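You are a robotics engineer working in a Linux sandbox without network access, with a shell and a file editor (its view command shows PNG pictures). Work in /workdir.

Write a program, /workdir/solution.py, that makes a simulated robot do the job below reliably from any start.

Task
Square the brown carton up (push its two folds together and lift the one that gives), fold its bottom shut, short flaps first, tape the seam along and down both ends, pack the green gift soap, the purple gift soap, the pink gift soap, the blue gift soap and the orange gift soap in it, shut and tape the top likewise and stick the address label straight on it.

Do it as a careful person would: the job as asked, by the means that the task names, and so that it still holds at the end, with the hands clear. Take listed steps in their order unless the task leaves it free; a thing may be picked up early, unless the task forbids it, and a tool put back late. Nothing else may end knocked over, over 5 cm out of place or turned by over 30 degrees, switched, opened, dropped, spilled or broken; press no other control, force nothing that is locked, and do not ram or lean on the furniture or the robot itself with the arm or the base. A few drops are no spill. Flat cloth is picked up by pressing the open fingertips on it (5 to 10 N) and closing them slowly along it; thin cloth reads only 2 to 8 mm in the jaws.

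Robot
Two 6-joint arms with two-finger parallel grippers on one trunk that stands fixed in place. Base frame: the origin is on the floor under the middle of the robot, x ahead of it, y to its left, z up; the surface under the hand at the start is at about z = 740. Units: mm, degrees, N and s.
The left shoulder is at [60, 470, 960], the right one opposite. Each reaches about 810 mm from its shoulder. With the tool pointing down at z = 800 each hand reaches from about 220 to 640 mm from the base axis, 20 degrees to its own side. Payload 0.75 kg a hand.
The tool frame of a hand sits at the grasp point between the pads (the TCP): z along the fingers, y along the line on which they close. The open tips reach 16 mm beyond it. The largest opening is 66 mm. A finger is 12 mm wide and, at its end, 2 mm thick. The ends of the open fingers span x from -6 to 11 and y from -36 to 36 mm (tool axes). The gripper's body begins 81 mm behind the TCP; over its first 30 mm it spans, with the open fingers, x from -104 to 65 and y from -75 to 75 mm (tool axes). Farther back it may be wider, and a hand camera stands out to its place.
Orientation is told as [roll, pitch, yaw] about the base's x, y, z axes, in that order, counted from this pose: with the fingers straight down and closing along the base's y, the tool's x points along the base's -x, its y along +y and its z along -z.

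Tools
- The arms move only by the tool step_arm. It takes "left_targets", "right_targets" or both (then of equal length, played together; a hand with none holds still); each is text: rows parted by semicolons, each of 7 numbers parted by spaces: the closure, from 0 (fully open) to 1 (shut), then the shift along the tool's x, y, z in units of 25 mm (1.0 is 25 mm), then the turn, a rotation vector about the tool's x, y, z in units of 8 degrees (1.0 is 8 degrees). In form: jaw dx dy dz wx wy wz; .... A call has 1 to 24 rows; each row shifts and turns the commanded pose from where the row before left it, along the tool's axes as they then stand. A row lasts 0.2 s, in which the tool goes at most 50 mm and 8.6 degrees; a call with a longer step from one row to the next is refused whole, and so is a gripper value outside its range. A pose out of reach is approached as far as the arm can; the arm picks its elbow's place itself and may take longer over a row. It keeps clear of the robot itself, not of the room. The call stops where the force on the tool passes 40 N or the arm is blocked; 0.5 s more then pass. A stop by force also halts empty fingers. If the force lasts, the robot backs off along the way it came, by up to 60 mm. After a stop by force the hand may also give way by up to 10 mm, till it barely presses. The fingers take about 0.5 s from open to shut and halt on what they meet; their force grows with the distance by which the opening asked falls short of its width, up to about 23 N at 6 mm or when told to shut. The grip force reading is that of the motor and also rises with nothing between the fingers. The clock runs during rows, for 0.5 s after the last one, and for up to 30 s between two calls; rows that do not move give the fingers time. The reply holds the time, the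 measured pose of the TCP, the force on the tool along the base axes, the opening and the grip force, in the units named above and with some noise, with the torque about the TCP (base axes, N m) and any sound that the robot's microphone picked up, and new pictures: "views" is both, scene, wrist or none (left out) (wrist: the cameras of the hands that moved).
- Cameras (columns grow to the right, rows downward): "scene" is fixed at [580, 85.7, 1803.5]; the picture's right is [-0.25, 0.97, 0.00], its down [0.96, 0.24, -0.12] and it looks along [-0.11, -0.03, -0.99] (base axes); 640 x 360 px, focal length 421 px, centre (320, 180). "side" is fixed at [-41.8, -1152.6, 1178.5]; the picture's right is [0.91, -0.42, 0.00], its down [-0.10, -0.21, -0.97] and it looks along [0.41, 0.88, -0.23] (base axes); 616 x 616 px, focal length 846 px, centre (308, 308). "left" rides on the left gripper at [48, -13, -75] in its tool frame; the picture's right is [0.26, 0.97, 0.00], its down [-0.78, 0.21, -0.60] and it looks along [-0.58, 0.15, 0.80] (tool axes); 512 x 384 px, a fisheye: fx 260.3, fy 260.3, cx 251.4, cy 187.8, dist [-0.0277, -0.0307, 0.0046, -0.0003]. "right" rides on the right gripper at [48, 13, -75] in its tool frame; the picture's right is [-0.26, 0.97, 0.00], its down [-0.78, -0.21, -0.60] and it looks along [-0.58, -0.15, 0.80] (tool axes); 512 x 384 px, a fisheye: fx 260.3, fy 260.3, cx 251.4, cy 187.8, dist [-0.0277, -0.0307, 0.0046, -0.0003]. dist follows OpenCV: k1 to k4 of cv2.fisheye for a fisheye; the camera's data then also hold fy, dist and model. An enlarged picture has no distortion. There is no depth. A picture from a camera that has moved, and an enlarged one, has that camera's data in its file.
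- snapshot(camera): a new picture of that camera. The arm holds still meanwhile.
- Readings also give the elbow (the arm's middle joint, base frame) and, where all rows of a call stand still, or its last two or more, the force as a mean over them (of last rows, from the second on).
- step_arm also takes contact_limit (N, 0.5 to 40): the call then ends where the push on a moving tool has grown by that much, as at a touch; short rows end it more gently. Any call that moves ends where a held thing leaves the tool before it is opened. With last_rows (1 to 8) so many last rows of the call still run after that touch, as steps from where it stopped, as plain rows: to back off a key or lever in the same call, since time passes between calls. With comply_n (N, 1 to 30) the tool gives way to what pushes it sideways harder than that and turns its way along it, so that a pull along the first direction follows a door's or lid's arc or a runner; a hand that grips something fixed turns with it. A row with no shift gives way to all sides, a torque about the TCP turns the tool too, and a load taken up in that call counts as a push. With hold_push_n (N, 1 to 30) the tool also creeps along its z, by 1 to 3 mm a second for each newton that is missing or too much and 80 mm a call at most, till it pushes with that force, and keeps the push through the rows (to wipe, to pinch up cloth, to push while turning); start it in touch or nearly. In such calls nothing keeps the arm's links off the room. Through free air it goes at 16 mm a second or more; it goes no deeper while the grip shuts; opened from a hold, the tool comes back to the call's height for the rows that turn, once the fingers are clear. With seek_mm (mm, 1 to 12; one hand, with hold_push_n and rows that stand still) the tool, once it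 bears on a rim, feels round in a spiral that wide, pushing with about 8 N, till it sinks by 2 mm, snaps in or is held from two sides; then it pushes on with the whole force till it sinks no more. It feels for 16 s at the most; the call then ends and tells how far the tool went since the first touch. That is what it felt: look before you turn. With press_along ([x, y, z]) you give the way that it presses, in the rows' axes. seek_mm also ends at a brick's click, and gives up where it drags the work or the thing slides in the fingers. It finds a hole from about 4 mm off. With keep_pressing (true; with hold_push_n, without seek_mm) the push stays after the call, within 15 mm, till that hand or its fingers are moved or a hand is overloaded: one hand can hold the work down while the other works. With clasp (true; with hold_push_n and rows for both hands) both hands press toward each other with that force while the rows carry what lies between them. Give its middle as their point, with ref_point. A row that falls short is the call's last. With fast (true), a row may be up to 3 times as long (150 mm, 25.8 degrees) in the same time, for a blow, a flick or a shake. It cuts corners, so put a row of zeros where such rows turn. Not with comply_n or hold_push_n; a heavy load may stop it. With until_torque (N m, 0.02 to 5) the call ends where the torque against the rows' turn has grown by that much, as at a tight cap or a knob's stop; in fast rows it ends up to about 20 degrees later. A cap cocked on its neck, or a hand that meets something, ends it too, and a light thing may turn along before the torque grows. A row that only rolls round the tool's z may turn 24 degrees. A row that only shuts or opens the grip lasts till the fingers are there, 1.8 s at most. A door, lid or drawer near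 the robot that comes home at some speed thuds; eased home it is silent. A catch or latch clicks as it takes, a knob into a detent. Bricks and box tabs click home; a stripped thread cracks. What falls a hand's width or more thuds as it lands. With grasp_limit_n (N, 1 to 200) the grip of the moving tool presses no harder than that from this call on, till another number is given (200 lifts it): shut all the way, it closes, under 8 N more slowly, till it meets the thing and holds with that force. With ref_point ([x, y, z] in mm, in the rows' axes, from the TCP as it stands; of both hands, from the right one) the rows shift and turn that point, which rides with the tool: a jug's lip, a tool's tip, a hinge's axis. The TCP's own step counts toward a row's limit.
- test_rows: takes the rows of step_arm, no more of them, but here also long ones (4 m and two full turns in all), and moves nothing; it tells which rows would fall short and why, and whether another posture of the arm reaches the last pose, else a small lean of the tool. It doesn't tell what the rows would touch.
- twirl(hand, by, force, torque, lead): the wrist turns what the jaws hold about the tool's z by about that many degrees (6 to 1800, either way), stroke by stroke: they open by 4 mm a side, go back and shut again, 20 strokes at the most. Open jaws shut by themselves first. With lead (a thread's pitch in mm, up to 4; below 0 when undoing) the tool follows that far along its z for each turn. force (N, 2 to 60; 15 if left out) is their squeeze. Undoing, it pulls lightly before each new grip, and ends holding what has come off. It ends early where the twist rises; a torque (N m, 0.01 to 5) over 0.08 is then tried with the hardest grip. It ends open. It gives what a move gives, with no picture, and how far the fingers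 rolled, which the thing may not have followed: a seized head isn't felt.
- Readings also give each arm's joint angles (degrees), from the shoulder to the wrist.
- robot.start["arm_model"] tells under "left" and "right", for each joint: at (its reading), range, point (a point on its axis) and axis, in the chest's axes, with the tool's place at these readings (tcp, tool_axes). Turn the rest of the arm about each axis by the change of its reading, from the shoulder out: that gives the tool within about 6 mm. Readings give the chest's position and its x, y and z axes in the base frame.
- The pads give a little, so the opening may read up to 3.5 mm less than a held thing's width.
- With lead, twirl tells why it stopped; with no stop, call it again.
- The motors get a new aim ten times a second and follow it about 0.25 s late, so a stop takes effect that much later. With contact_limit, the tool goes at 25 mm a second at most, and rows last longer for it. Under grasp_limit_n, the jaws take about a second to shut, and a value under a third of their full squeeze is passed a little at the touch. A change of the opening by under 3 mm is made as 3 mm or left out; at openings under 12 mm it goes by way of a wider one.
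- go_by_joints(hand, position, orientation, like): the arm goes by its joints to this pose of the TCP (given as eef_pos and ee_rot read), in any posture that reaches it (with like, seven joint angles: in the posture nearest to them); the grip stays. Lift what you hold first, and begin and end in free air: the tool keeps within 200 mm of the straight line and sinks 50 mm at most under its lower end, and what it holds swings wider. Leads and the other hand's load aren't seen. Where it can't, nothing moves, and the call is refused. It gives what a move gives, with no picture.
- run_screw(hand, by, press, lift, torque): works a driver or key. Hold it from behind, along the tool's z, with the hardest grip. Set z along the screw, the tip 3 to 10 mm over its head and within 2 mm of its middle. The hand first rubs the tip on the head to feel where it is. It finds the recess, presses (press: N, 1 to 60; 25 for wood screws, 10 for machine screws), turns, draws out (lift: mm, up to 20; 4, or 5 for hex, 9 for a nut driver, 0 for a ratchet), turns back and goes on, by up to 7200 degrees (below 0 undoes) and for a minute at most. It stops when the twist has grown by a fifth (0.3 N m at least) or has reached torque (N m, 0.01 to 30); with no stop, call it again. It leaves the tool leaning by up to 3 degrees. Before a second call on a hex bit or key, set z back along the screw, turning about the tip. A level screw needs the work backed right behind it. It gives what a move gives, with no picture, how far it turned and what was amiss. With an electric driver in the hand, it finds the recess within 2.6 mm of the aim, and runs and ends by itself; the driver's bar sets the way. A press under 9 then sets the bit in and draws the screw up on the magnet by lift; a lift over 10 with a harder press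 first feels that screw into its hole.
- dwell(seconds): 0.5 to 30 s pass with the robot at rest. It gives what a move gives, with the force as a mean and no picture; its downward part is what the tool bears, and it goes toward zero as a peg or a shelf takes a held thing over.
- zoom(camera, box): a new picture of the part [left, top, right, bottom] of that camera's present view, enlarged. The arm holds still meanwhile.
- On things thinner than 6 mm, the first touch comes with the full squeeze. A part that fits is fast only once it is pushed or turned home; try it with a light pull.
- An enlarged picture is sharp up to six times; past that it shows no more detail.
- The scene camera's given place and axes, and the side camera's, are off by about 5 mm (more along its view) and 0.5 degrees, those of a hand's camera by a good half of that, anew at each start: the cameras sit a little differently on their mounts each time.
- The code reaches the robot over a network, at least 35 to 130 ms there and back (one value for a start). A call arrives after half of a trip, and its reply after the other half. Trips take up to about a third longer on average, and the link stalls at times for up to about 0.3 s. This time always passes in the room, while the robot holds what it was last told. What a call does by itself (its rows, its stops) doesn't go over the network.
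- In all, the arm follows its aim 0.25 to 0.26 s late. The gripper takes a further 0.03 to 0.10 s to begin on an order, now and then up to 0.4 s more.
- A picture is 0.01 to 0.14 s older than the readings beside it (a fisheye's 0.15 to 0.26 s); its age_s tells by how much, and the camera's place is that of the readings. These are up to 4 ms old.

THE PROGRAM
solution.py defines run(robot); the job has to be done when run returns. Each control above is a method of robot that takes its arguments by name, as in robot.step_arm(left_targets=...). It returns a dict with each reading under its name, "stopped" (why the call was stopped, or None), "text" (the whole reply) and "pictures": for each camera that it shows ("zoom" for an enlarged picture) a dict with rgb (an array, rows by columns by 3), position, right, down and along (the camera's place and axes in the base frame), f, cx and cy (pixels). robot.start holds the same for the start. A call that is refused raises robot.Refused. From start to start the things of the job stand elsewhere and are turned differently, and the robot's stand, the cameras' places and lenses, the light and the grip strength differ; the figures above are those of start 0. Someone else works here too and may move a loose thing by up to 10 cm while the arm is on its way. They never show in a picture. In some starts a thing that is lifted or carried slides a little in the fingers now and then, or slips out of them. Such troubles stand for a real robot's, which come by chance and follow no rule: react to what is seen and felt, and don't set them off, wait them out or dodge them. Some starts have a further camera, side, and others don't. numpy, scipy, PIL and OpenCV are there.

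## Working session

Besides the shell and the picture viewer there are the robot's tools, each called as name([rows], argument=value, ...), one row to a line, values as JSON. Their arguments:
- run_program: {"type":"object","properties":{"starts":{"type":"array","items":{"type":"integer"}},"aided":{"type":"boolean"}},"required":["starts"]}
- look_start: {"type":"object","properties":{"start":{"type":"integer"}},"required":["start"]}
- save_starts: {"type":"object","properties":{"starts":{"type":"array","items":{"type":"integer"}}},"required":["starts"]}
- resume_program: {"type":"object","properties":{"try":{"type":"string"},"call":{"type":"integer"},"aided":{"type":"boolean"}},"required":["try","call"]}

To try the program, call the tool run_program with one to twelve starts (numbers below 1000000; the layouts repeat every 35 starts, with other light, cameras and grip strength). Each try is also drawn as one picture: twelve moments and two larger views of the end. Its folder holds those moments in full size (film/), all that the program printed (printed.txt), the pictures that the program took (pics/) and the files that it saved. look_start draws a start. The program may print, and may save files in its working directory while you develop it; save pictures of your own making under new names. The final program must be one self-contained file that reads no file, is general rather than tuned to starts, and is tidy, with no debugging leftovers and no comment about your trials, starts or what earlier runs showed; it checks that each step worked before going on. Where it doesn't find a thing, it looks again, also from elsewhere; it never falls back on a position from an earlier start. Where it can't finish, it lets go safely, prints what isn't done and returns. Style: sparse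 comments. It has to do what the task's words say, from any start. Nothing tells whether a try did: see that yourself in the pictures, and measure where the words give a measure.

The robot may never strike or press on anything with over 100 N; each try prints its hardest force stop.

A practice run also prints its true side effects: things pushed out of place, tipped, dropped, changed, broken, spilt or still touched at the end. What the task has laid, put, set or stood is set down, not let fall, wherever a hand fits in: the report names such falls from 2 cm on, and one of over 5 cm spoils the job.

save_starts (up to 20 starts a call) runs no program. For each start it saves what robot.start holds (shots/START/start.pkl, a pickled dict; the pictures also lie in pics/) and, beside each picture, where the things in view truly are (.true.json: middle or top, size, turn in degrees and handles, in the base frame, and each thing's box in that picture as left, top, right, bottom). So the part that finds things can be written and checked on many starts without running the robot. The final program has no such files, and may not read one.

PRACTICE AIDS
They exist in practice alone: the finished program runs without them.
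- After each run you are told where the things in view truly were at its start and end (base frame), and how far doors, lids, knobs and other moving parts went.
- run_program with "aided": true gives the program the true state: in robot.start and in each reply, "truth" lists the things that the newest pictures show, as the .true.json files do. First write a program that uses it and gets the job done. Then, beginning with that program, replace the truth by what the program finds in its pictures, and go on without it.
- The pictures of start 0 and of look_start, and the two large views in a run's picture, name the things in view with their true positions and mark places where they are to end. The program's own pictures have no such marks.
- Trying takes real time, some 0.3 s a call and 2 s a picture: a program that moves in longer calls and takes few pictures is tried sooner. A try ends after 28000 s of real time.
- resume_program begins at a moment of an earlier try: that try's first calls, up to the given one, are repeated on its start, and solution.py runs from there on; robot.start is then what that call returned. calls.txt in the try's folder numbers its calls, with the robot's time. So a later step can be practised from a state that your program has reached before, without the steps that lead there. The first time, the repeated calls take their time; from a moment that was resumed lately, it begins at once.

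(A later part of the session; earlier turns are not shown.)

```bash
cd /workdir && cat src/st.py
```

```text
class Box:
    def __init__(s,x,y,dl,top):
        s.C=A(x,y,0); s.dl=dl; s.top=top; s.n=Rz(dl)@A(1,0,0); s.u=Rz(dl)@A(0,1,0)
    def at(s,a,b,z): return s.C+s.u*a+s.n*b+Z*(s.top+z)
def reach(b,h,poses,**kw):
    "goes by the joints to the first pose, in the posture that serves all of them best"
    H=b.H[h]; m,T=max(branches(h,poses,H.tip),key=lambda t:min(t[0],25)-np.abs(t[1][0]-H.gq).max()/50+4*(t[1][0][4]>0))
    if m<8: print('margin',h,m,T[0])
    return b.glide(h,T[0],**kw)
def arrive(b,h,poses,lift=24,**kw):
    "like reach, but comes down on the first pose from above, by the shoulder"
    H=b.H[h]; m,T=max(branches(h,poses,H.tip),key=lambda t:min(t[0],25)-np.abs(t[1][0]-H.gq).max()/50)
    if m<8: print('margin',h,m,T[0])
    return b.glide(h,T[0]-A(0,lift,0,0,0,0),T[0],**kw)
def leave(b,*hs,lift=24): return b.play({h:b.arc(h,b.H[h].gq-A(0,lift,0,0,0,0)) for h in hs})
def see_box(b,top):
    b.zoom('scene',A(400,-30,top),420); t=b.truth['brown carton']; i=b.truth['inside']
    if i['t']<b.t-1.5: b.zoom('side',A(400,-30,850),500); t=b.truth['brown carton']; i=b.truth['inside']
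    dl=(t['yaw']-90+(1 if top>870 else -1)*(b.truth['right wall']['now']/2-45))%180
    w=A(*t['centre']); n=Rz(dl)@A(1,0,0); C=w-n*76.5*np.sign(n@(w-A(*i['top']))); b.carton(); print('box',C,dl)
    return Box(C[0],C[1],dl,top)
def short_flaps(b,B):
    def pose(h,a,off=3):
        s=-SIDE[h]; inw=-s*B.u; l=np.interp(a,[40,100,150],[52,44,40])
        ln,lo=(15,np.interp(a,[0,80,150],[3,8,0])) if h=='right' else (10,np.interp(a,[0,90,150],[25,20,2]))
        return B.at(s*111,20,-6)+l*(inw*sn(a)+Z*cs(a))+off*(-inw*cs(a)+Z*sn(a)),frame(-Z+tn(ln)*B.n+tn(lo)*inw,B.u)
    for h in SIDE:
        H=b.H[h]; H.tip=TIP; H.jaw=1; X,R=pose(h,0,30)
        reach(b,h,[(X-B.n*70*(h=='right')+Z*45-B.u*20*SIDE[h],R)]+[pose(h,a) for a in (0,60,150)]); b.go(h,(X,))
    b.follow({h:[pose(h,a) for a in np.linspace(0,150,11)] for h in SIDE},tol=5)
    b.call('dwell',seconds=6)
    b.both(*[[pose(h,a)+(None,O) for a in (140,120,100,80,60)] for h in SIDE])
    b.both([(b.L.gX+Z*80+B.u*40,)],[(b.R.gX+Z*75-B.u*15-B.n*20,aim(B.dl,62))])
def long_flaps(b,B):
    def pose(h,a,off=3):
        s=-SIDE[h]; inw=-s*B.n; l=np.interp(a,[30,85],[58,48])
        return B.at(20,s*77,-2)+l*(inw*sn(a)+Z*cs(a))+off*(-inw*cs(a)+Z*sn(a)),aim(B.dl+(30 if h=='right' else 225),38)
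    for h in SIDE:
        X,R=pose(h,0,25 if B.top>870 else 42); reach(b,h,[(X+Z*70-SIDE[h]*(B.n+B.u)*20,R),(X,R),pose(h,85)]); b.go(h,(X,))
    b.follow({h:[pose(h,a) for a in np.linspace(-5,85,9)[1:]] for h in SIDE},tol=5)
    b.call('dwell',seconds=5)
    b.both(*[[pose(h,a)+(None,O) for a in (80,60,40)] for h in SIDE])
    b.both([(b.L.gX+Z*50+B.u*30,)],[(b.R.gX+Z*40-B.n*60-B.u*60,)])
def hold(b,B):
    R=aim(B.dl-90,48); reach(b,'left',[(B.at(92,0,90),R),(B.at(92,0,0),R)])
    b.go('left',(B.at(92,0,70),R,0)); b.follow({'left':[(B.at(92,0,z),R) for z in (45,30,15,5)]},tries=2)
    b.move('left',(B.at(92,0,0),None,None,A(0,0,-16))); b.show('hold','left')
GUN=np.column_stack([A(sn(35),0,cs(35)),A(0,-1,0),A(cs(35),0,-sn(35))]); ROLLER=A(118,28,162)
def take_gun(b,hp,yaw):
    H=b.R; H.tip=O; G=Rz(yaw); R=rv(G[:,0],-6)@aim(yaw,72,180); P=hp+G@A(42,0,4); H.jaw=.4
    def at(a): return P+G@A(190*(1-cs(a)),0,190*sn(a))
    reach(b,'right',[(P+Z*200,aim(yaw,80))]); reach(b,'right',[(P+Z*130,R),(P,R)])
    b.go('right',(P+Z*50,)); b.go('right',(P,),v=40); b.show('at gun','right')
    b.grip('right',1,rows=8,grasp_limit_n=15); H.load=.4
    b.move('right',*[(at(a),) for a in (15,28,40)],(at(40)+Z*15,),v=60); b.grip('right',1,rows=5,grasp_limit_n=200); b.move('right',(at(40)+Z*95,))
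    H.tip=ROLLER; b.v['G']=GUN
def gun_pose(B,a,z,th,ck=0,c=0): return B.at(a,c,z),gunR(B.dl+90,th)@Ry(ck)@GUN.T
def put_gun(b,hp,yaw):
    H=b.R; H.tip=O; G=Rz(yaw); R=aim(yaw,72,180); P=hp+G@A(34,12,0)
    m,T=branches('right',[(P+Z*220,R),(P,R)],O)[0]
    b.glide('right',A(10,0,90,0,60,-60),T[0])
    def at(a): return P+G@A(192*(1-cs(a)),0,192*sn(a))
    b.go('right',(at(37)+Z*25,)); b.move('right',(at(37),),(at(33),),v=30)
    b.grip('right',1,rows=3,grasp_limit_n=9); H.load=.2
    b.move('right',*[(at(a),) for a in (26,18,9,0)],v=30)
    H.load=0; b.grip('right',.45,rows=4,grasp_limit_n=200); b.move('right',(P-R[:,2]*60+Z*30,),(P+Z*200,aim(yaw,80,180)))
def clasp_pose(c,dl,roll,back=0,el=13):
    "the right hand's open tips steer the carton by a long wall; the left hand's tip is the counter-point"
    n=Rz(dl)@A(1,0,0); az=np.degrees(np.arctan2(*(c-shoulder('left'))[1::-1]))
    return (c+n*(77+back),aim(dl+180+np.clip(wrap(az-dl-180),-25,25),el)),(c-n*(79+back),rv(n,roll)@aim(dl,el))
def carry(b,c0,dl0,c1,dl1,r0=0,r1=0):
    def pose(t,up=0,back=0):
        c=c0+(c1-c0)*t
        if r0!=r1: c[2]=740+(c0[2]-740)*cs(90*t)+(c1[2]-740)*sn(90*t)+up
        return clasp_pose(c,dl0+(dl1-dl0)*t,r0+(r1-r0)*t,back),Rz(dl0+(dl1-dl0)*t)@A(7,0,0)
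    way=[pose(0)]+[pose(t,22) for t in np.linspace(0,1,10)]+[pose(1,-2)]
    b.both(*[[p] for p in pose(0,0,12)[0]]); b.trim(*SIDE)
    b.both(*[[way[0][0][i]+(None,way[0][1]*(2*i-1))] for i in (0,1)],v=25)
    b.play({h:b.line(h,[p[i]+(None,F*(2*i-1)) for p,F in way[1:]],n=2) for i,h in enumerate(SIDE)}); b.grip('right',0,rows=1); b.show('carried')
    b.both(*[[pose(1,-2,3)[0][i]+(None,O),pose(1,0,30)[0][i]] for i in (0,1)],v=50)
def take_up(b,c,dl,c1,dl1):
    for i,h in enumerate(SIDE):
        H=b.H[h]; H.tip=TIP; H.jaw=1-i; arrive(b,h,[clasp_pose(c,dl,0,50)[i],clasp_pose(c,dl,0)[i]]+[clasp_pose(c1,dl1,r)[i] for r in (0,-90,0,90)],lift=30)
def flip(b,B,P):
    c=B.at(0,0,-48); m=A(P[0]-24,P[1],853); take_up(b,c,B.dl,m,90)
    carry(b,c,B.dl,m,90,0,-90); b.zoom('side',m,600); b.carton(); mark(b)
    m=m+A(24,0,0)
    b.both(*[[clasp_pose(m,90,r,30)[i] for r in (0,90)] for i in (0,1)])
    carry(b,m,90,A(*P,812),90,90,0); b.zoom('side',m,600)
    b.both(*[[p] for p in clasp_pose(A(*P,830),90,0,60)]); leave(b,*SIDE,lift=40)
SLOTS=[(-52,20,0),(52,20,0),(0,0,0),(-50,18,30),(50,18,30)]
def stretch(h,p,R): return np.linalg.norm(p-199.7*R[:,2]-shoulder(h))
def pack(b,B,c,yaw,slot):
    H=b.L; H.tip=O; a,lean,z=slot; P=A(c[0],c[1],777); out=unit((P-shoulder('left'))*[1,1,0])
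    def cost(o): R=aim(o[0],o[1])@rv([1,0,0],o[2]); return 10*max(stretch('left',P,R)-562,0)+75-o[1]+2*abs(o[2])-5*R[:,2]@out+3*R[1,2]*5
    az,el,sd=min([(k,e,s) for k in (yaw,yaw+180) for e in (75,68,62,56) for s in (0,8,-8,15,-15,22,-22)],key=cost); R=aim(az,el)@rv([1,0,0],sd); print(az,el,sd)
    Q=B.at(a,-22,0); Q[2]=748+z+29*cs(lean)+25*sn(lean)+5+39*sn(75-el); RQ=lambda e:rv(B.n,lean*np.sign(a))@aim(B.dl+180,e)
    far=max(stretch('left',P,R)-500,0); over=(P+Z*100-out*far*.4,R); high=(P+Z*175-out*far*.8,R)
    way=[high,(Q+Z*(955-Q[2]),RQ(60)),(Q+Z*(892-Q[2]),RQ(73)),(Q+Z*30,RQ(75))]
    H.jaw=0; reach(b,'left',[over,(P,R)]+way,v=220)
    b.go('left',(P+Z*35,)); b.go('left',(P,),v=50); b.grip('left',1,rows=6,grasp_limit_n=12); H.load=.11; b.show('grip','left')
    b.move('left',(P+Z*45,),*way[:2],v=150); b.trim('left'); b.move('left',*way[2:]); b.move('left',(Q,),v=50); b.show('in','left'); b.zoom('scene',B.at(0,0,40),300)
    b.grip('left',.11,rows=3); H.load=0; b.move('left',(Q-H.gR[:,2]*20,),*way[2:0:-1]); b.carton()
def splay(b,B):
    def pose(h,t,l=44):
        s=-SIDE[h]; M=rv(B.u,s*np.interp(t,[0,1,2,3],[0,62,-20,10] if h=='left' else [0,58,30,30]))
        return B.at(45,s*76.5,-2)+M@Z*l,M@aim(B.dl-90,86)
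    for h in SIDE:
        H=b.H[h]; H.tip=O; H.jaw=.3; arrive(b,h,[pose(h,0,115)]+[pose(h,t) for t in (0,.5,1,1.5,2)],lift=10)
    b.trim(*SIDE); b.both(*[[pose(h,0)] for h in SIDE]); b.trim(*SIDE)
    b.play({h:[pose(h,0)+(1,O)]*4 for h in SIDE},grasp_limit_n=200); b.show('grip')
    b.play({h:b.line(h,[pose(h,t) for t in np.linspace(0,1,9)[1:]],n=2) for h in SIDE}); b.call('dwell',seconds=2); b.zoom('side',B.at(0,0,40),500); b.carton(); b.show('out')
    b.play({h:b.line(h,[pose(h,t) for t in np.linspace(1,2,10)[1:]],n=2) for h in SIDE}); b.call('dwell',seconds=2); b.zoom('side',B.at(0,0,40),500); b.carton(); b.play({h:b.line(h,[pose(h,t) for t in (2.3,2.6,3)],n=2) for h in SIDE})
    b.play({h:[pose(h,3)+(.45,O)]*3 for h in SIDE}); b.both(*[[pose(h,3,115)] for h in SIDE]); leave(b,*SIDE,lift=15)
def drag(b,B,T):
    H=b.L; H.tip=O; H.jaw=.35
    def pose(t,z=36):
        dl=B.dl+(T.dl-B.dl)*t; return B.at(111.5,0,z)*(1-t)+T.at(111.5,0,z)*t,aim(dl+180,80)
    way=[pose(t) for t in np.linspace(0,1,7)]
    arrive(b,'left',[pose(0,110)]+way,lift=10); b.trim('left'); b.go('left',way[0]); b.grip('left',1,rows=4,grasp_limit_n=200); b.show('grip','left')
    b.move('left',*way[1:],v=50,w=15); b.follow({'left':way[-1:]},tol=2.5); b.show('dragged','left')
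    b.move('left',(None,None,.35,O)); b.grip('left',.35,rows=2); b.move('left',pose(1,110)); leave(b,'left',lift=25)
def top_flaps(b,B):
    def pose(h,a,c=None,roll=0):
        s=-SIDE[h]; inw=-s*B.u; l=np.interp(a,[40,98],[48,58 if h=='right' else 38]); off=np.interp(a,[-20,0,90],[25,8,2])
        X=B.at(s*111.5,0,-6)+l*(inw*sn(max(a,0))+Z*cs(max(a,0)))+off*(-inw*cs(a)+Z*sn(a))
        if h=='right': return X+B.n*(25 if c is None else c),frame(-Z+tn(15)*B.n+tn(np.interp(a,[0,80],[3,8]))*inw,B.u)
        return X+B.n*(44 if c is None else c),aim(B.dl-90,40,roll)
    b.R.tip=TIP; b.R.jaw=1; b.L.tip=A(0,-33,16); b.L.jaw=0
    for h in SIDE:
        X,R=pose(h,-20); reach(b,h,[(X+Z*70-B.n*70*(h=='right'),R)]+[pose(h,a) for a in (0,50,98)]+[pose(h,98,-30,40)]); b.go(h,(X,))
    look=lambda t:(b.zoom('scene',B.at(0,0,20),300),b.carton(),b.show(t,'left'),mark(b))
    b.follow({h:[pose(h,a) for a in np.linspace(0,98,7)] for h in SIDE},tol=5); look('short')
    b.move('right',pose('right',93)+(None,O),pose('right',93,-20),pose('right',102,-20)+(None,A(0,0,-15)))
    b.follow({'left':[pose('left',95,c,r) for c,r in ((46,25),(46,50),(40,65),(25,65),(10,65),(-3,65))]},tol=6,tries=2); look('tipped'); b.L.tip=A(0,33,16)
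    def over(a):
        h=62*cs(a); roll=np.degrees(np.arcsin(min((h+2)/50.6,.9)))
        return B.at(74-42*sn(roll),74-62*sn(a),h),aim(B.dl-90,40,roll)
    for aa in ((50,60,70),(80,89)):
        b.follow({'left':[over(a) for a in aa]},tol=6,tries=2); look('tipped')
def last_flap(b,B):
    def pose(a,off=3):
        l=np.interp(a,[30,85],[60,48])
        return B.at(45,-77,-2)+l*(B.n*sn(a)+Z*cs(a))+off*(-B.n*cs(a)+Z*sn(a)),aim(B.dl+30,38)
    H=b.L; b.move('left',(None,aim(B.dl-90,40,-20),None,-Z*5),(B.at(45,42,2),),v=60); X=H.gX-H.gR[:,1]*33; H.tip=TIP
    b.play({'left':[(X+(B.at(45,42,0)-X)*t,H.gR,t,H.push) for t in np.linspace(0,1,7)[1:]]}); b.move('left',(None,aim(B.dl-90,45),None,-Z*16)); b.show('braced','left')
    X,R=pose(-32,20); b.move('right',(b.R.gX+Z*20,None,None,O),(b.R.gX+Z*110,),(X+Z*90,)); reach(b,'right',[(X+Z*70-B.u*20,R),(X,R),pose(85)]); b.go('right',(X,)); b.zoom('side',B.at(0,0,20),400); b.carton(); mark(b)
    for aa in ((-30,-15,0),(15,30),(45,60,75,86)):
        b.follow({'right':[pose(a) for a in aa]},tol=6); b.zoom('side',B.at(0,0,20),400); b.carton(); b.show('fold')
    b.call('dwell',seconds=5); mark(b)
    b.both([(B.at(55,55,30),None,None,O),(B.at(60,70,70),)],[pose(a)+(None,O) for a in (80,60,40)]); H.tip=TIP
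    b.both([(b.L.gX+Z*30+B.u*30,)],[(b.R.gX+Z*40-B.n*60-B.u*60,)])
def tape(b,B,ck=12):
    H=b.R; u,n=B.u,B.n
    def P(a,z,th,F=O):
        d=np.array([np.interp(th,[-45,0,55],k) for k in ([-5,-1,0],[3,8,14],[-17,-6,3])]); X,R=gun_pose(B,a-d[0],z-d[2],th,ck,-d[1]); return X,R,None,F
    def look(tag,size=300): gunlook(b,B.at(0,0,0),B.dl,tag,size); print('   wd %.0f'%stretch('right',H.p,H.R),H.q); mark(b)
    S=[P(-160,60,-20),P(-128,-52,-45),P(0,12,0),P(125,-55,55)]
    m,T=branches('right',[p[:2] for p in S],H.tip)[0]; print(m,T)
    b.play({'right':b.arc('right',A(10,0,90,0,60,-60),T[0])}); b.trim('right'); b.snap('left'); look('upright',500)
    b.go('right',P(-145,-15,-40),P(-145,-46,-52)); look('near')
    b.move('right',P(-127,-46,-52,u*4),v=20); look('wall'); b.move('right',P(-126,-25,-52,u*4),v=20); print('-25')
    b.move('right',P(-126,-8,-52,u*4),v=20); print('-8'); b.move('right',P(-124,6,-46,u*4),P(-116,16,-38,u*3),P(-104,16,-30,u*2),v=20); b.snap('left'); look('edge')
    b.move('right',P(-98,12,-28,-Z*5),P(-40,12,-12,-Z*7),P(35,12,0,-Z*7),v=30); look('top')
    b.move('left',(b.L.gX,None,None,O),(B.at(105,20,35),))
    b.L.jaw=1; b.swing('left',B.at(50,70,40),aim(B.dl+215,48)); b.go('left',(B.at(10,58,20),)); b.move('left',(B.at(10,58,0),None,None,-Z*14),v=30)
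    b.move('right',P(95,12,28,-Z*7),v=30); b.move('right',P(115,14,38,-Z*3),P(134,10,45),P(134,-16,55),v=20); look('low')
    b.move('right',P(125,-16,55,-u*4),P(125,-55,55,-u*4),v=20); look('wall')
    b.move('right',P(125,-55,42,-u*4),v=20,w=15); look('cut')
    b.move('right',(H.gX+u*25,None,None,O),v=30); b.move('right',(H.gX+Z*130,))
    b.both([(b.L.gX+Z*40,None,None,O),(b.L.gX+Z*90+u*60+n*40,)],[gun_pose(B,0,90,0,12)]); mark(b)
def take_label(b,c,ps,el=14):
    H=b.R; H.tip=O; R=frame(aim(ps+75,el)[:,2],Z); P=c+Rz(ps)@A(-49,-24,2); d=R[:,2]
    H.jaw=.65; reach(b,'right',[(P-d*60+Z*150,R),(P,R)]); print(H.q)
    b.go('right',(P-d*50,)); b.go('right',(P,),v=40); b.grip('right',1,rows=5)
    b.move('right',(P+Z*20,),(P+Z*70-Rz(ps)@A(10,0,0),),v=30); b.move('right',(P+Z*170,))
    H.tip=R.T@(c-P); return R.T@Rz(ps)
```

```bash
cd /workdir; cat src/dev.py; nproc; free -g
```

```text
import pickle,os,glob
KEEP='load cp cR gp gR gq lean bias jaw push tip'.split()
def begin(robot,frm=None):
    "frm: (run dir, call) when resumed"
    b=Bot(robot)
    if frm:
        S=pickle.load(open(f'/workdir/runs/{frm[0]}/state.pkl','rb'))
        b.n=frm[1]; b.log={k:v for k,v in S['log'].items() if k<=b.n}; b.cams=S['cams']; b.v={}
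        if b.n in b.log and 'v' in b.log[b.n]:
            for h,H in b.H.items(): H.__dict__.update(b.log[b.n][h])
            b.v=pickle.loads(b.log[b.n]['v']); b.truth=dict(b.log[b.n]['truth'],**b.truth)
        else: print('no mark')
    else:
        b.log={}; b.cams=robot.start['pictures']; b.v={}
    return b
def mark(b,tag=''):
    b.log[b.n]={h:{k:getattr(H,k) for k in KEEP} for h,H in b.H.items()}; b.log[b.n]['v']=pickle.dumps(b.v); b.log[b.n]['truth']=dict(b.truth)
    pickle.dump({'log':b.log,'cams':b.cams,'hist':b.hist},open('state.pkl','wb')); print('MARK',b.n,tag,'t',b.t)
def gunR(azd,th):
    d=Rz(azd)@A(1,0,0)
    gx=-Z*cs(th)-d*sn(th); gy=-d*cs(th)+Z*sn(th)
    return np.column_stack([gx,gy,np.cross(gx,gy)])
def true_gun(b):
    from scipy.optimize import least_squares
    g=b.truth['red tape gun']; hp=A(*g['handles'][0]); d=A(*g['centre'])-hp; G0=b.R.R@b.v['G']
    def f(r):
        G=rvec(r)@G0; return np.r_[G@A(93.5,17.5,0)-d,2*(np.degrees(np.arccos(G[2,2]))-g['tilt']),.01*r]
    G=rvec(least_squares(f,O+.01).x)@G0
    return hp+G@A(232.5,-33,0),G,rotvec(G0.T@G)
def gunlook(b,C,dl,tag,size=330,at=None):
    H=b.R; b.zoom('side',H.X+Z*40 if at is None else at,size); X,G,r=true_gun(b); M=Rz(dl).T
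    f=lambda v:(M@v)[[1,0,2]]
    print(b.n,tag,'unz read',f(H.X-C),'true',f(X-C),'tilt %.0f cock %.0f'%(np.degrees(np.arctan2(-f(G[:,0])[0],-G[2,0])),np.degrees(np.arcsin(f(G[:,0])[1]))),'push',f(H.push),'res',f(b.resist(H)),'F',f(H.F),'gap',H.gap)
2
               total        used        free      shared  buff/cache   available
Mem:               3           0           3           0           0           3
Swap:              0           0           0
```

```bash
cd /workdir && cat dev/design.py; cat dev/x2.py; cat dev/fit1.py | head -60; ls runs | tail -20; du -sh runs; df -h . | tail -1
```

```text
from ld import *
G=code('a_geo.py','b_arm.py','c_pic.py'); globals().update(G)
class Rg:
    class robot: start=pickle.load(open('/workdir/shots/20/start.pkl','rb'))
AR=[Arm(Rg,h) for h in ('left','right')]; rng=np.random.default_rng(int(sys.argv[1])); N=int(sys.argv[2]); a=AR[1]
CAM=[vec(-50,-170,1780),vec(600,280,1800),vec(100,280,1800),vec(550,-170,1800),vec(300,0,2200)]
def Jp(i,q,tip):
    AR[i].tip=tip; J=AR[i].jacobian(q)*1000*np.pi/180; p,R,_=AR[i].forward(q); AR[i].tip=TIP
    M=np.zeros((3,18)); M[:,6+6*i:12+6*i]=J; return M,p+R@tip
def camM(X,c):
    M=np.zeros((3,18)); M[:,:3]=np.eye(3); M[:,3:6]=np.cross(np.eye(3),X-c).T*np.pi/180; return M
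def slide(X,c): d=X-c; return np.eye(3)-np.outer(d/d[2],UP)
def info(q):
    out=[]
    for c in CAM:
        I=np.zeros((18,18))
        for i in (0,1):
            Ms=[]
            for s in (-1,1):
                M,X=Jp(i,q,vec(0,33*s,16)); Ms.append((slide(X,c)@(M-camM(X,c)))[:2])
            m=(Ms[0]+Ms[1])/2/1.0; d=(Ms[0]-Ms[1])/.9; I+=m.T@m+d.T@d
        out.append(I)
    return np.array(out)
def ok(p,q,zmin=790):
    o=a.outline(q); return margin(q)>12 and abs(q[4])>18 and norm(a.wrist(p))<555 and o[:,2].min()>zmin and (o[o[:,0]<215,2]>860).all() and (o[np.abs(o[:,1])>110,2]>845).all()
C=[]
while len(C)<500:
    P=vec(rng.choice([370,410,450]),rng.choice([-60,0,60]),rng.choice([840,880])); az=bearing(P-a.shoulder)
    k=(rng.choice(range(-70,71,10)),rng.choice([0,10,20]),rng.choice([-45,0,45])); p=To(P,aim(az+k[0],k[1],k[2]))
    C+=[(q,info(q),P,k) for q in a.inverse(p) if ok(p,q)]
I0=np.diag(1/np.r_[[6]*3,[.5]*3,np.tile([1.3,.4,.4,3,1.7,3],2)]**2)
for i in (0,1):
    for el in map(int,sys.argv[3:]):
        P=vec(400,-40,752); M,X=Jp(i,a.inverse(To(P,aim(bearing(P-a.shoulder),el)))[0],TIP); I0=I0+np.outer(M[2],M[2])/1.3**2
W={'carton':[],'gun':[],'soap':[]}
while len(W['carton'])<80:
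    P=vec(rng.uniform(320,500),rng.uniform(-150,150),rng.uniform(750,950)); p=To(P,aim(bearing(P-a.shoulder)+rng.uniform(-60,60),rng.uniform(10,85)))
    W['carton']+=[(1,q) for q in a.inverse(p)[:1] if margin(q)>5]
for k in range(10):
    W['gun'].append((1,a.inverse(To(vec(rng.uniform(350,480),rng.uniform(-430,-200),780),aim(0,72,179)))[0]))
    W['soap'].append((0,AR[0].inverse(To(vec(rng.uniform(300,600),rng.uniform(200,500),780),aim(rng.uniform(-90,90),75)))[0]))
E_={k:np.array([[ (lambda M,X:M-slide(X,c)@camM(X,c))(*Jp(i,q,TIP)) for i,q in v] for c in CAM]) for k,v in W.items()}
Q={k:np.einsum('cnij,cnik->cjk',v,v)/v.shape[1] for k,v in E_.items()}; QQ=Q['carton']+.3*Q['gun']+.3*Q['soap']
def cost(S):
    V=np.linalg.inv(I0+sum(C[i][1] for i in S)); Qs=np.array([C[i][0] for i in S])
    return np.einsum('cij,cij->',V,QQ)/5+3*V[:,17,17].mean()+.0012*np.abs(np.diff(Qs,axis=0)).max(1).sum()*3
S=list(range(N))
for it in range(3):
    for j in range(N): S[j]=min(range(len(C)),key=lambda i:cost(S[:j]+[i]+S[j+1:]))
V=np.linalg.inv(I0+sum(C[i][1] for i in S))
for i in S: print(C[i][0].round(),C[i][2],*C[i][3])
print({k:round(float(np.sqrt(np.einsum('cij,cij->',V,v)/5)),1) for k,v in Q.items()}); np.set_printoptions(precision=2); print(np.sqrt(np.diag(V.mean(0))))
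def zoom(rig,cams,cam,X,size):
    p=cams[cam]; Hh,W=p['rgb'].shape[:2]
    d=np.array(X)-p['position']; z=d@p['along']; c=vec(p['cx']+p['f']*(d@p['right'])/z,p['cy']+p['f']*(d@p['down'])/z)
    hh=min(size*p['f']/z/2,Hh/2); w=hh*W/Hh
    c=np.clip(c,[w,hh],[W-w,Hh-hh])
    return rig.call('zoom',camera=cam,box=[int(c[0]-w),int(c[1]-hh),int(c[0]+w),int(c[1]+hh)])['pictures']['zoom']
def seen(p,cam):
    v=p.rot.T@unit(vec(*cam['position'])-p.at)
    return v[2]>-.45 if v[0]<0 else v[2]>-.6
def run(robot):
    rig=Rig(robot); cams=robot.start['pictures']; L,R=rig.arms; rng=np.random.default_rng(1)
    for a in rig.arms: a.jump(a.q,a.q)
    rig.tuck()
    for a in rig.arms:
        s=a.side; todo=[]
        while len(todo)<36:
            P=vec(rng.uniform(360,470),rng.uniform(-100,100),rng.uniform(840,930)); az=bearing(P-a.shoulder)
            p=To(P,aim(az+rng.uniform(-70,70),rng.uniform(0,85),rng.choice([0,0,0,90,-90,45,-45])),1)
            qs=[q for q in a.inverse(p) if margin(q)>8 and abs(q[4])>15 and norm(a.wrist(p))<560 and a.outline(q)[:,2].min()>800 and a.outline(q)[:,0].max()<540 and (a.outline(q)[a.outline(q)[:,0]<220,2]>860).all()]
            if qs and (seen(p,cams['scene']) or (rng.random()<.35 and seen(p,cams['side']))): todo.append((p,qs[rng.integers(len(qs))]))
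        q=a.q
        while todo:
            p,q=todo.pop(int(np.argmin([np.abs(k[1]-q).max()+60*(k[1][4]*q[4]<0) for k in todo])))
            try: a.row=a.row._replace(jaw=1); a.glide(a.route(q)); a.grip(1,2)
            except Trouble as t: print(t); continue
            Dev.meta=dict(arm=a.name,at=a.at,rot=a.rot,q=a.q,slack=a.row.slack)
            for c in ('scene','side'):
                if seen(p,cams[c]): zoom(rig,cams,c,a.at,150)
        rig.tuck(a)
    print(Dev.t,_tm.time()-Dev.t0)
from ld import *
G=code('a_geo.py','b_arm.py','c_pic.py'); globals().update(G)
class Rg:
    class robot: start=pickle.load(open('/workdir/shots/20/start.pkl','rb'))
AR={h:Arm(Rg,h) for h in ('left','right')}
D=pickle.load(open('/tmp/tips.pkl','rb')); rows=[]
NS=len(D); PS=12+2*8; NG=3+5*3
A=[];b=[];info=[]
for si,(d,obs) in enumerate(D.items()):
    for o in obs:
        if o['c']<(.62 if o['cam']=='scene' else .68): continue
        a=AR[o['arm']]; place,axes,f,cen=o['pic']; X=o['at']; L=(X-place)@axes.T
        res=(o['u']-cen-f*L[:2]/L[2])*L[2]/f
        P=np.array([axes[0]-L[0]/L[2]*axes[2],axes[1]-L[1]/L[2]*axes[2]])
        J=a.jacobian(o['q'])[:,:5]*1000*np.pi/180; g=a.gravity(o['q'])[:5]; M=np.zeros((3,NS*PS+NG)); k=si*PS
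        c=k+(0 if o['cam']=='scene' else 6); M[:,c:c+3]=np.eye(3); M[:,c+3:c+6]=np.cross(np.eye(3),X-place).T*np.pi/180
        c=k+12+8*(o['arm']=='right'); M[:,c:c+5]=J; M[:,c+5:c+8]=o['rot']
        c=NS*PS; M[:,c:c+3]=o['rot']; M[:,c+3:c+8]=J*g; M[:,c+8:c+13]=J*np.tanh(g/.1); M[:,c+13:c+18]=J*o['slack'][:5]
        A.append(P@M); b.append(res); info.append((si,o['arm'],o['cam']))
A=np.array(A); b=np.array(b)
def fit(off=2.,tool=1e-3,comp=1,play=1,back=1,show=False):
    sig=np.r_[np.tile(np.r_[[6]*3,[.5]*3,[6]*3,[.5]*3,np.tile(np.r_[np.ones(5)*off,[tool]*3],2)],NS),[3]*3,np.array([.1,.1,.1,1,1])*comp,[play]*5,[back]*5]+1e-6
    w=np.ones(len(b))
    for it in range(15):
        W=(A*w[:,None,None]).reshape(-1,len(sig)); x=np.linalg.solve(W.T@W+np.diag(1/sig**2),W.T@(b*w[:,None]).ravel())
        r=norm(A@x-b,axis=1); w=1/np.sqrt(1+(r/2.5)**2)
    sc=np.array([i[2]=='scene' for i in info])
    print(f'off {off} tool {tool} comp {comp} play {play} back {back}: scene med {np.median(r[sc]):.1f} p90 {np.percentile(r[sc],90):.1f} side med {np.median(r[~sc]):.1f} p80 {np.percentile(r[~sc],80):.1f}',sc.sum(),(~sc).sum())
    if show:
        for si in range(NS): k=si*PS; print(list(D)[si][-7:],x[k:k+3],x[k+3:k+6],'L',x[k+12:k+20],'R',x[k+20:k+28])
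        c=NS*PS; np.set_printoptions(precision=2); print('tip',x[c:c+3],'comp',x[c+3:c+8],'play',x[c+8:c+13],'back',x[c+13:]); np.set_printoptions(precision=1)
fit(np.array([1,1,1,0,0]),0,0,0,0); fit(np.array([1,1,1,0,0]),0,1,1,1); fit(2,0,0,0,0); fit(2,0,1,0,0); fit(2,0,0,1,0); fit(2,0,1,1,1,True); fit(2,5,1,1,1,True)
094_start20
095_start20
096_start20
097_start20
098_start20
099_start20
100_start20
101_start20
102_start20
103_start20
104_start13
104_start22
104_start30
104_start5
105_start13
105_start2
105_start22
105_start30
105_start5
105_start9
1.6G	runs
/dev/vda        252G  3.6G   78G   5% /
```

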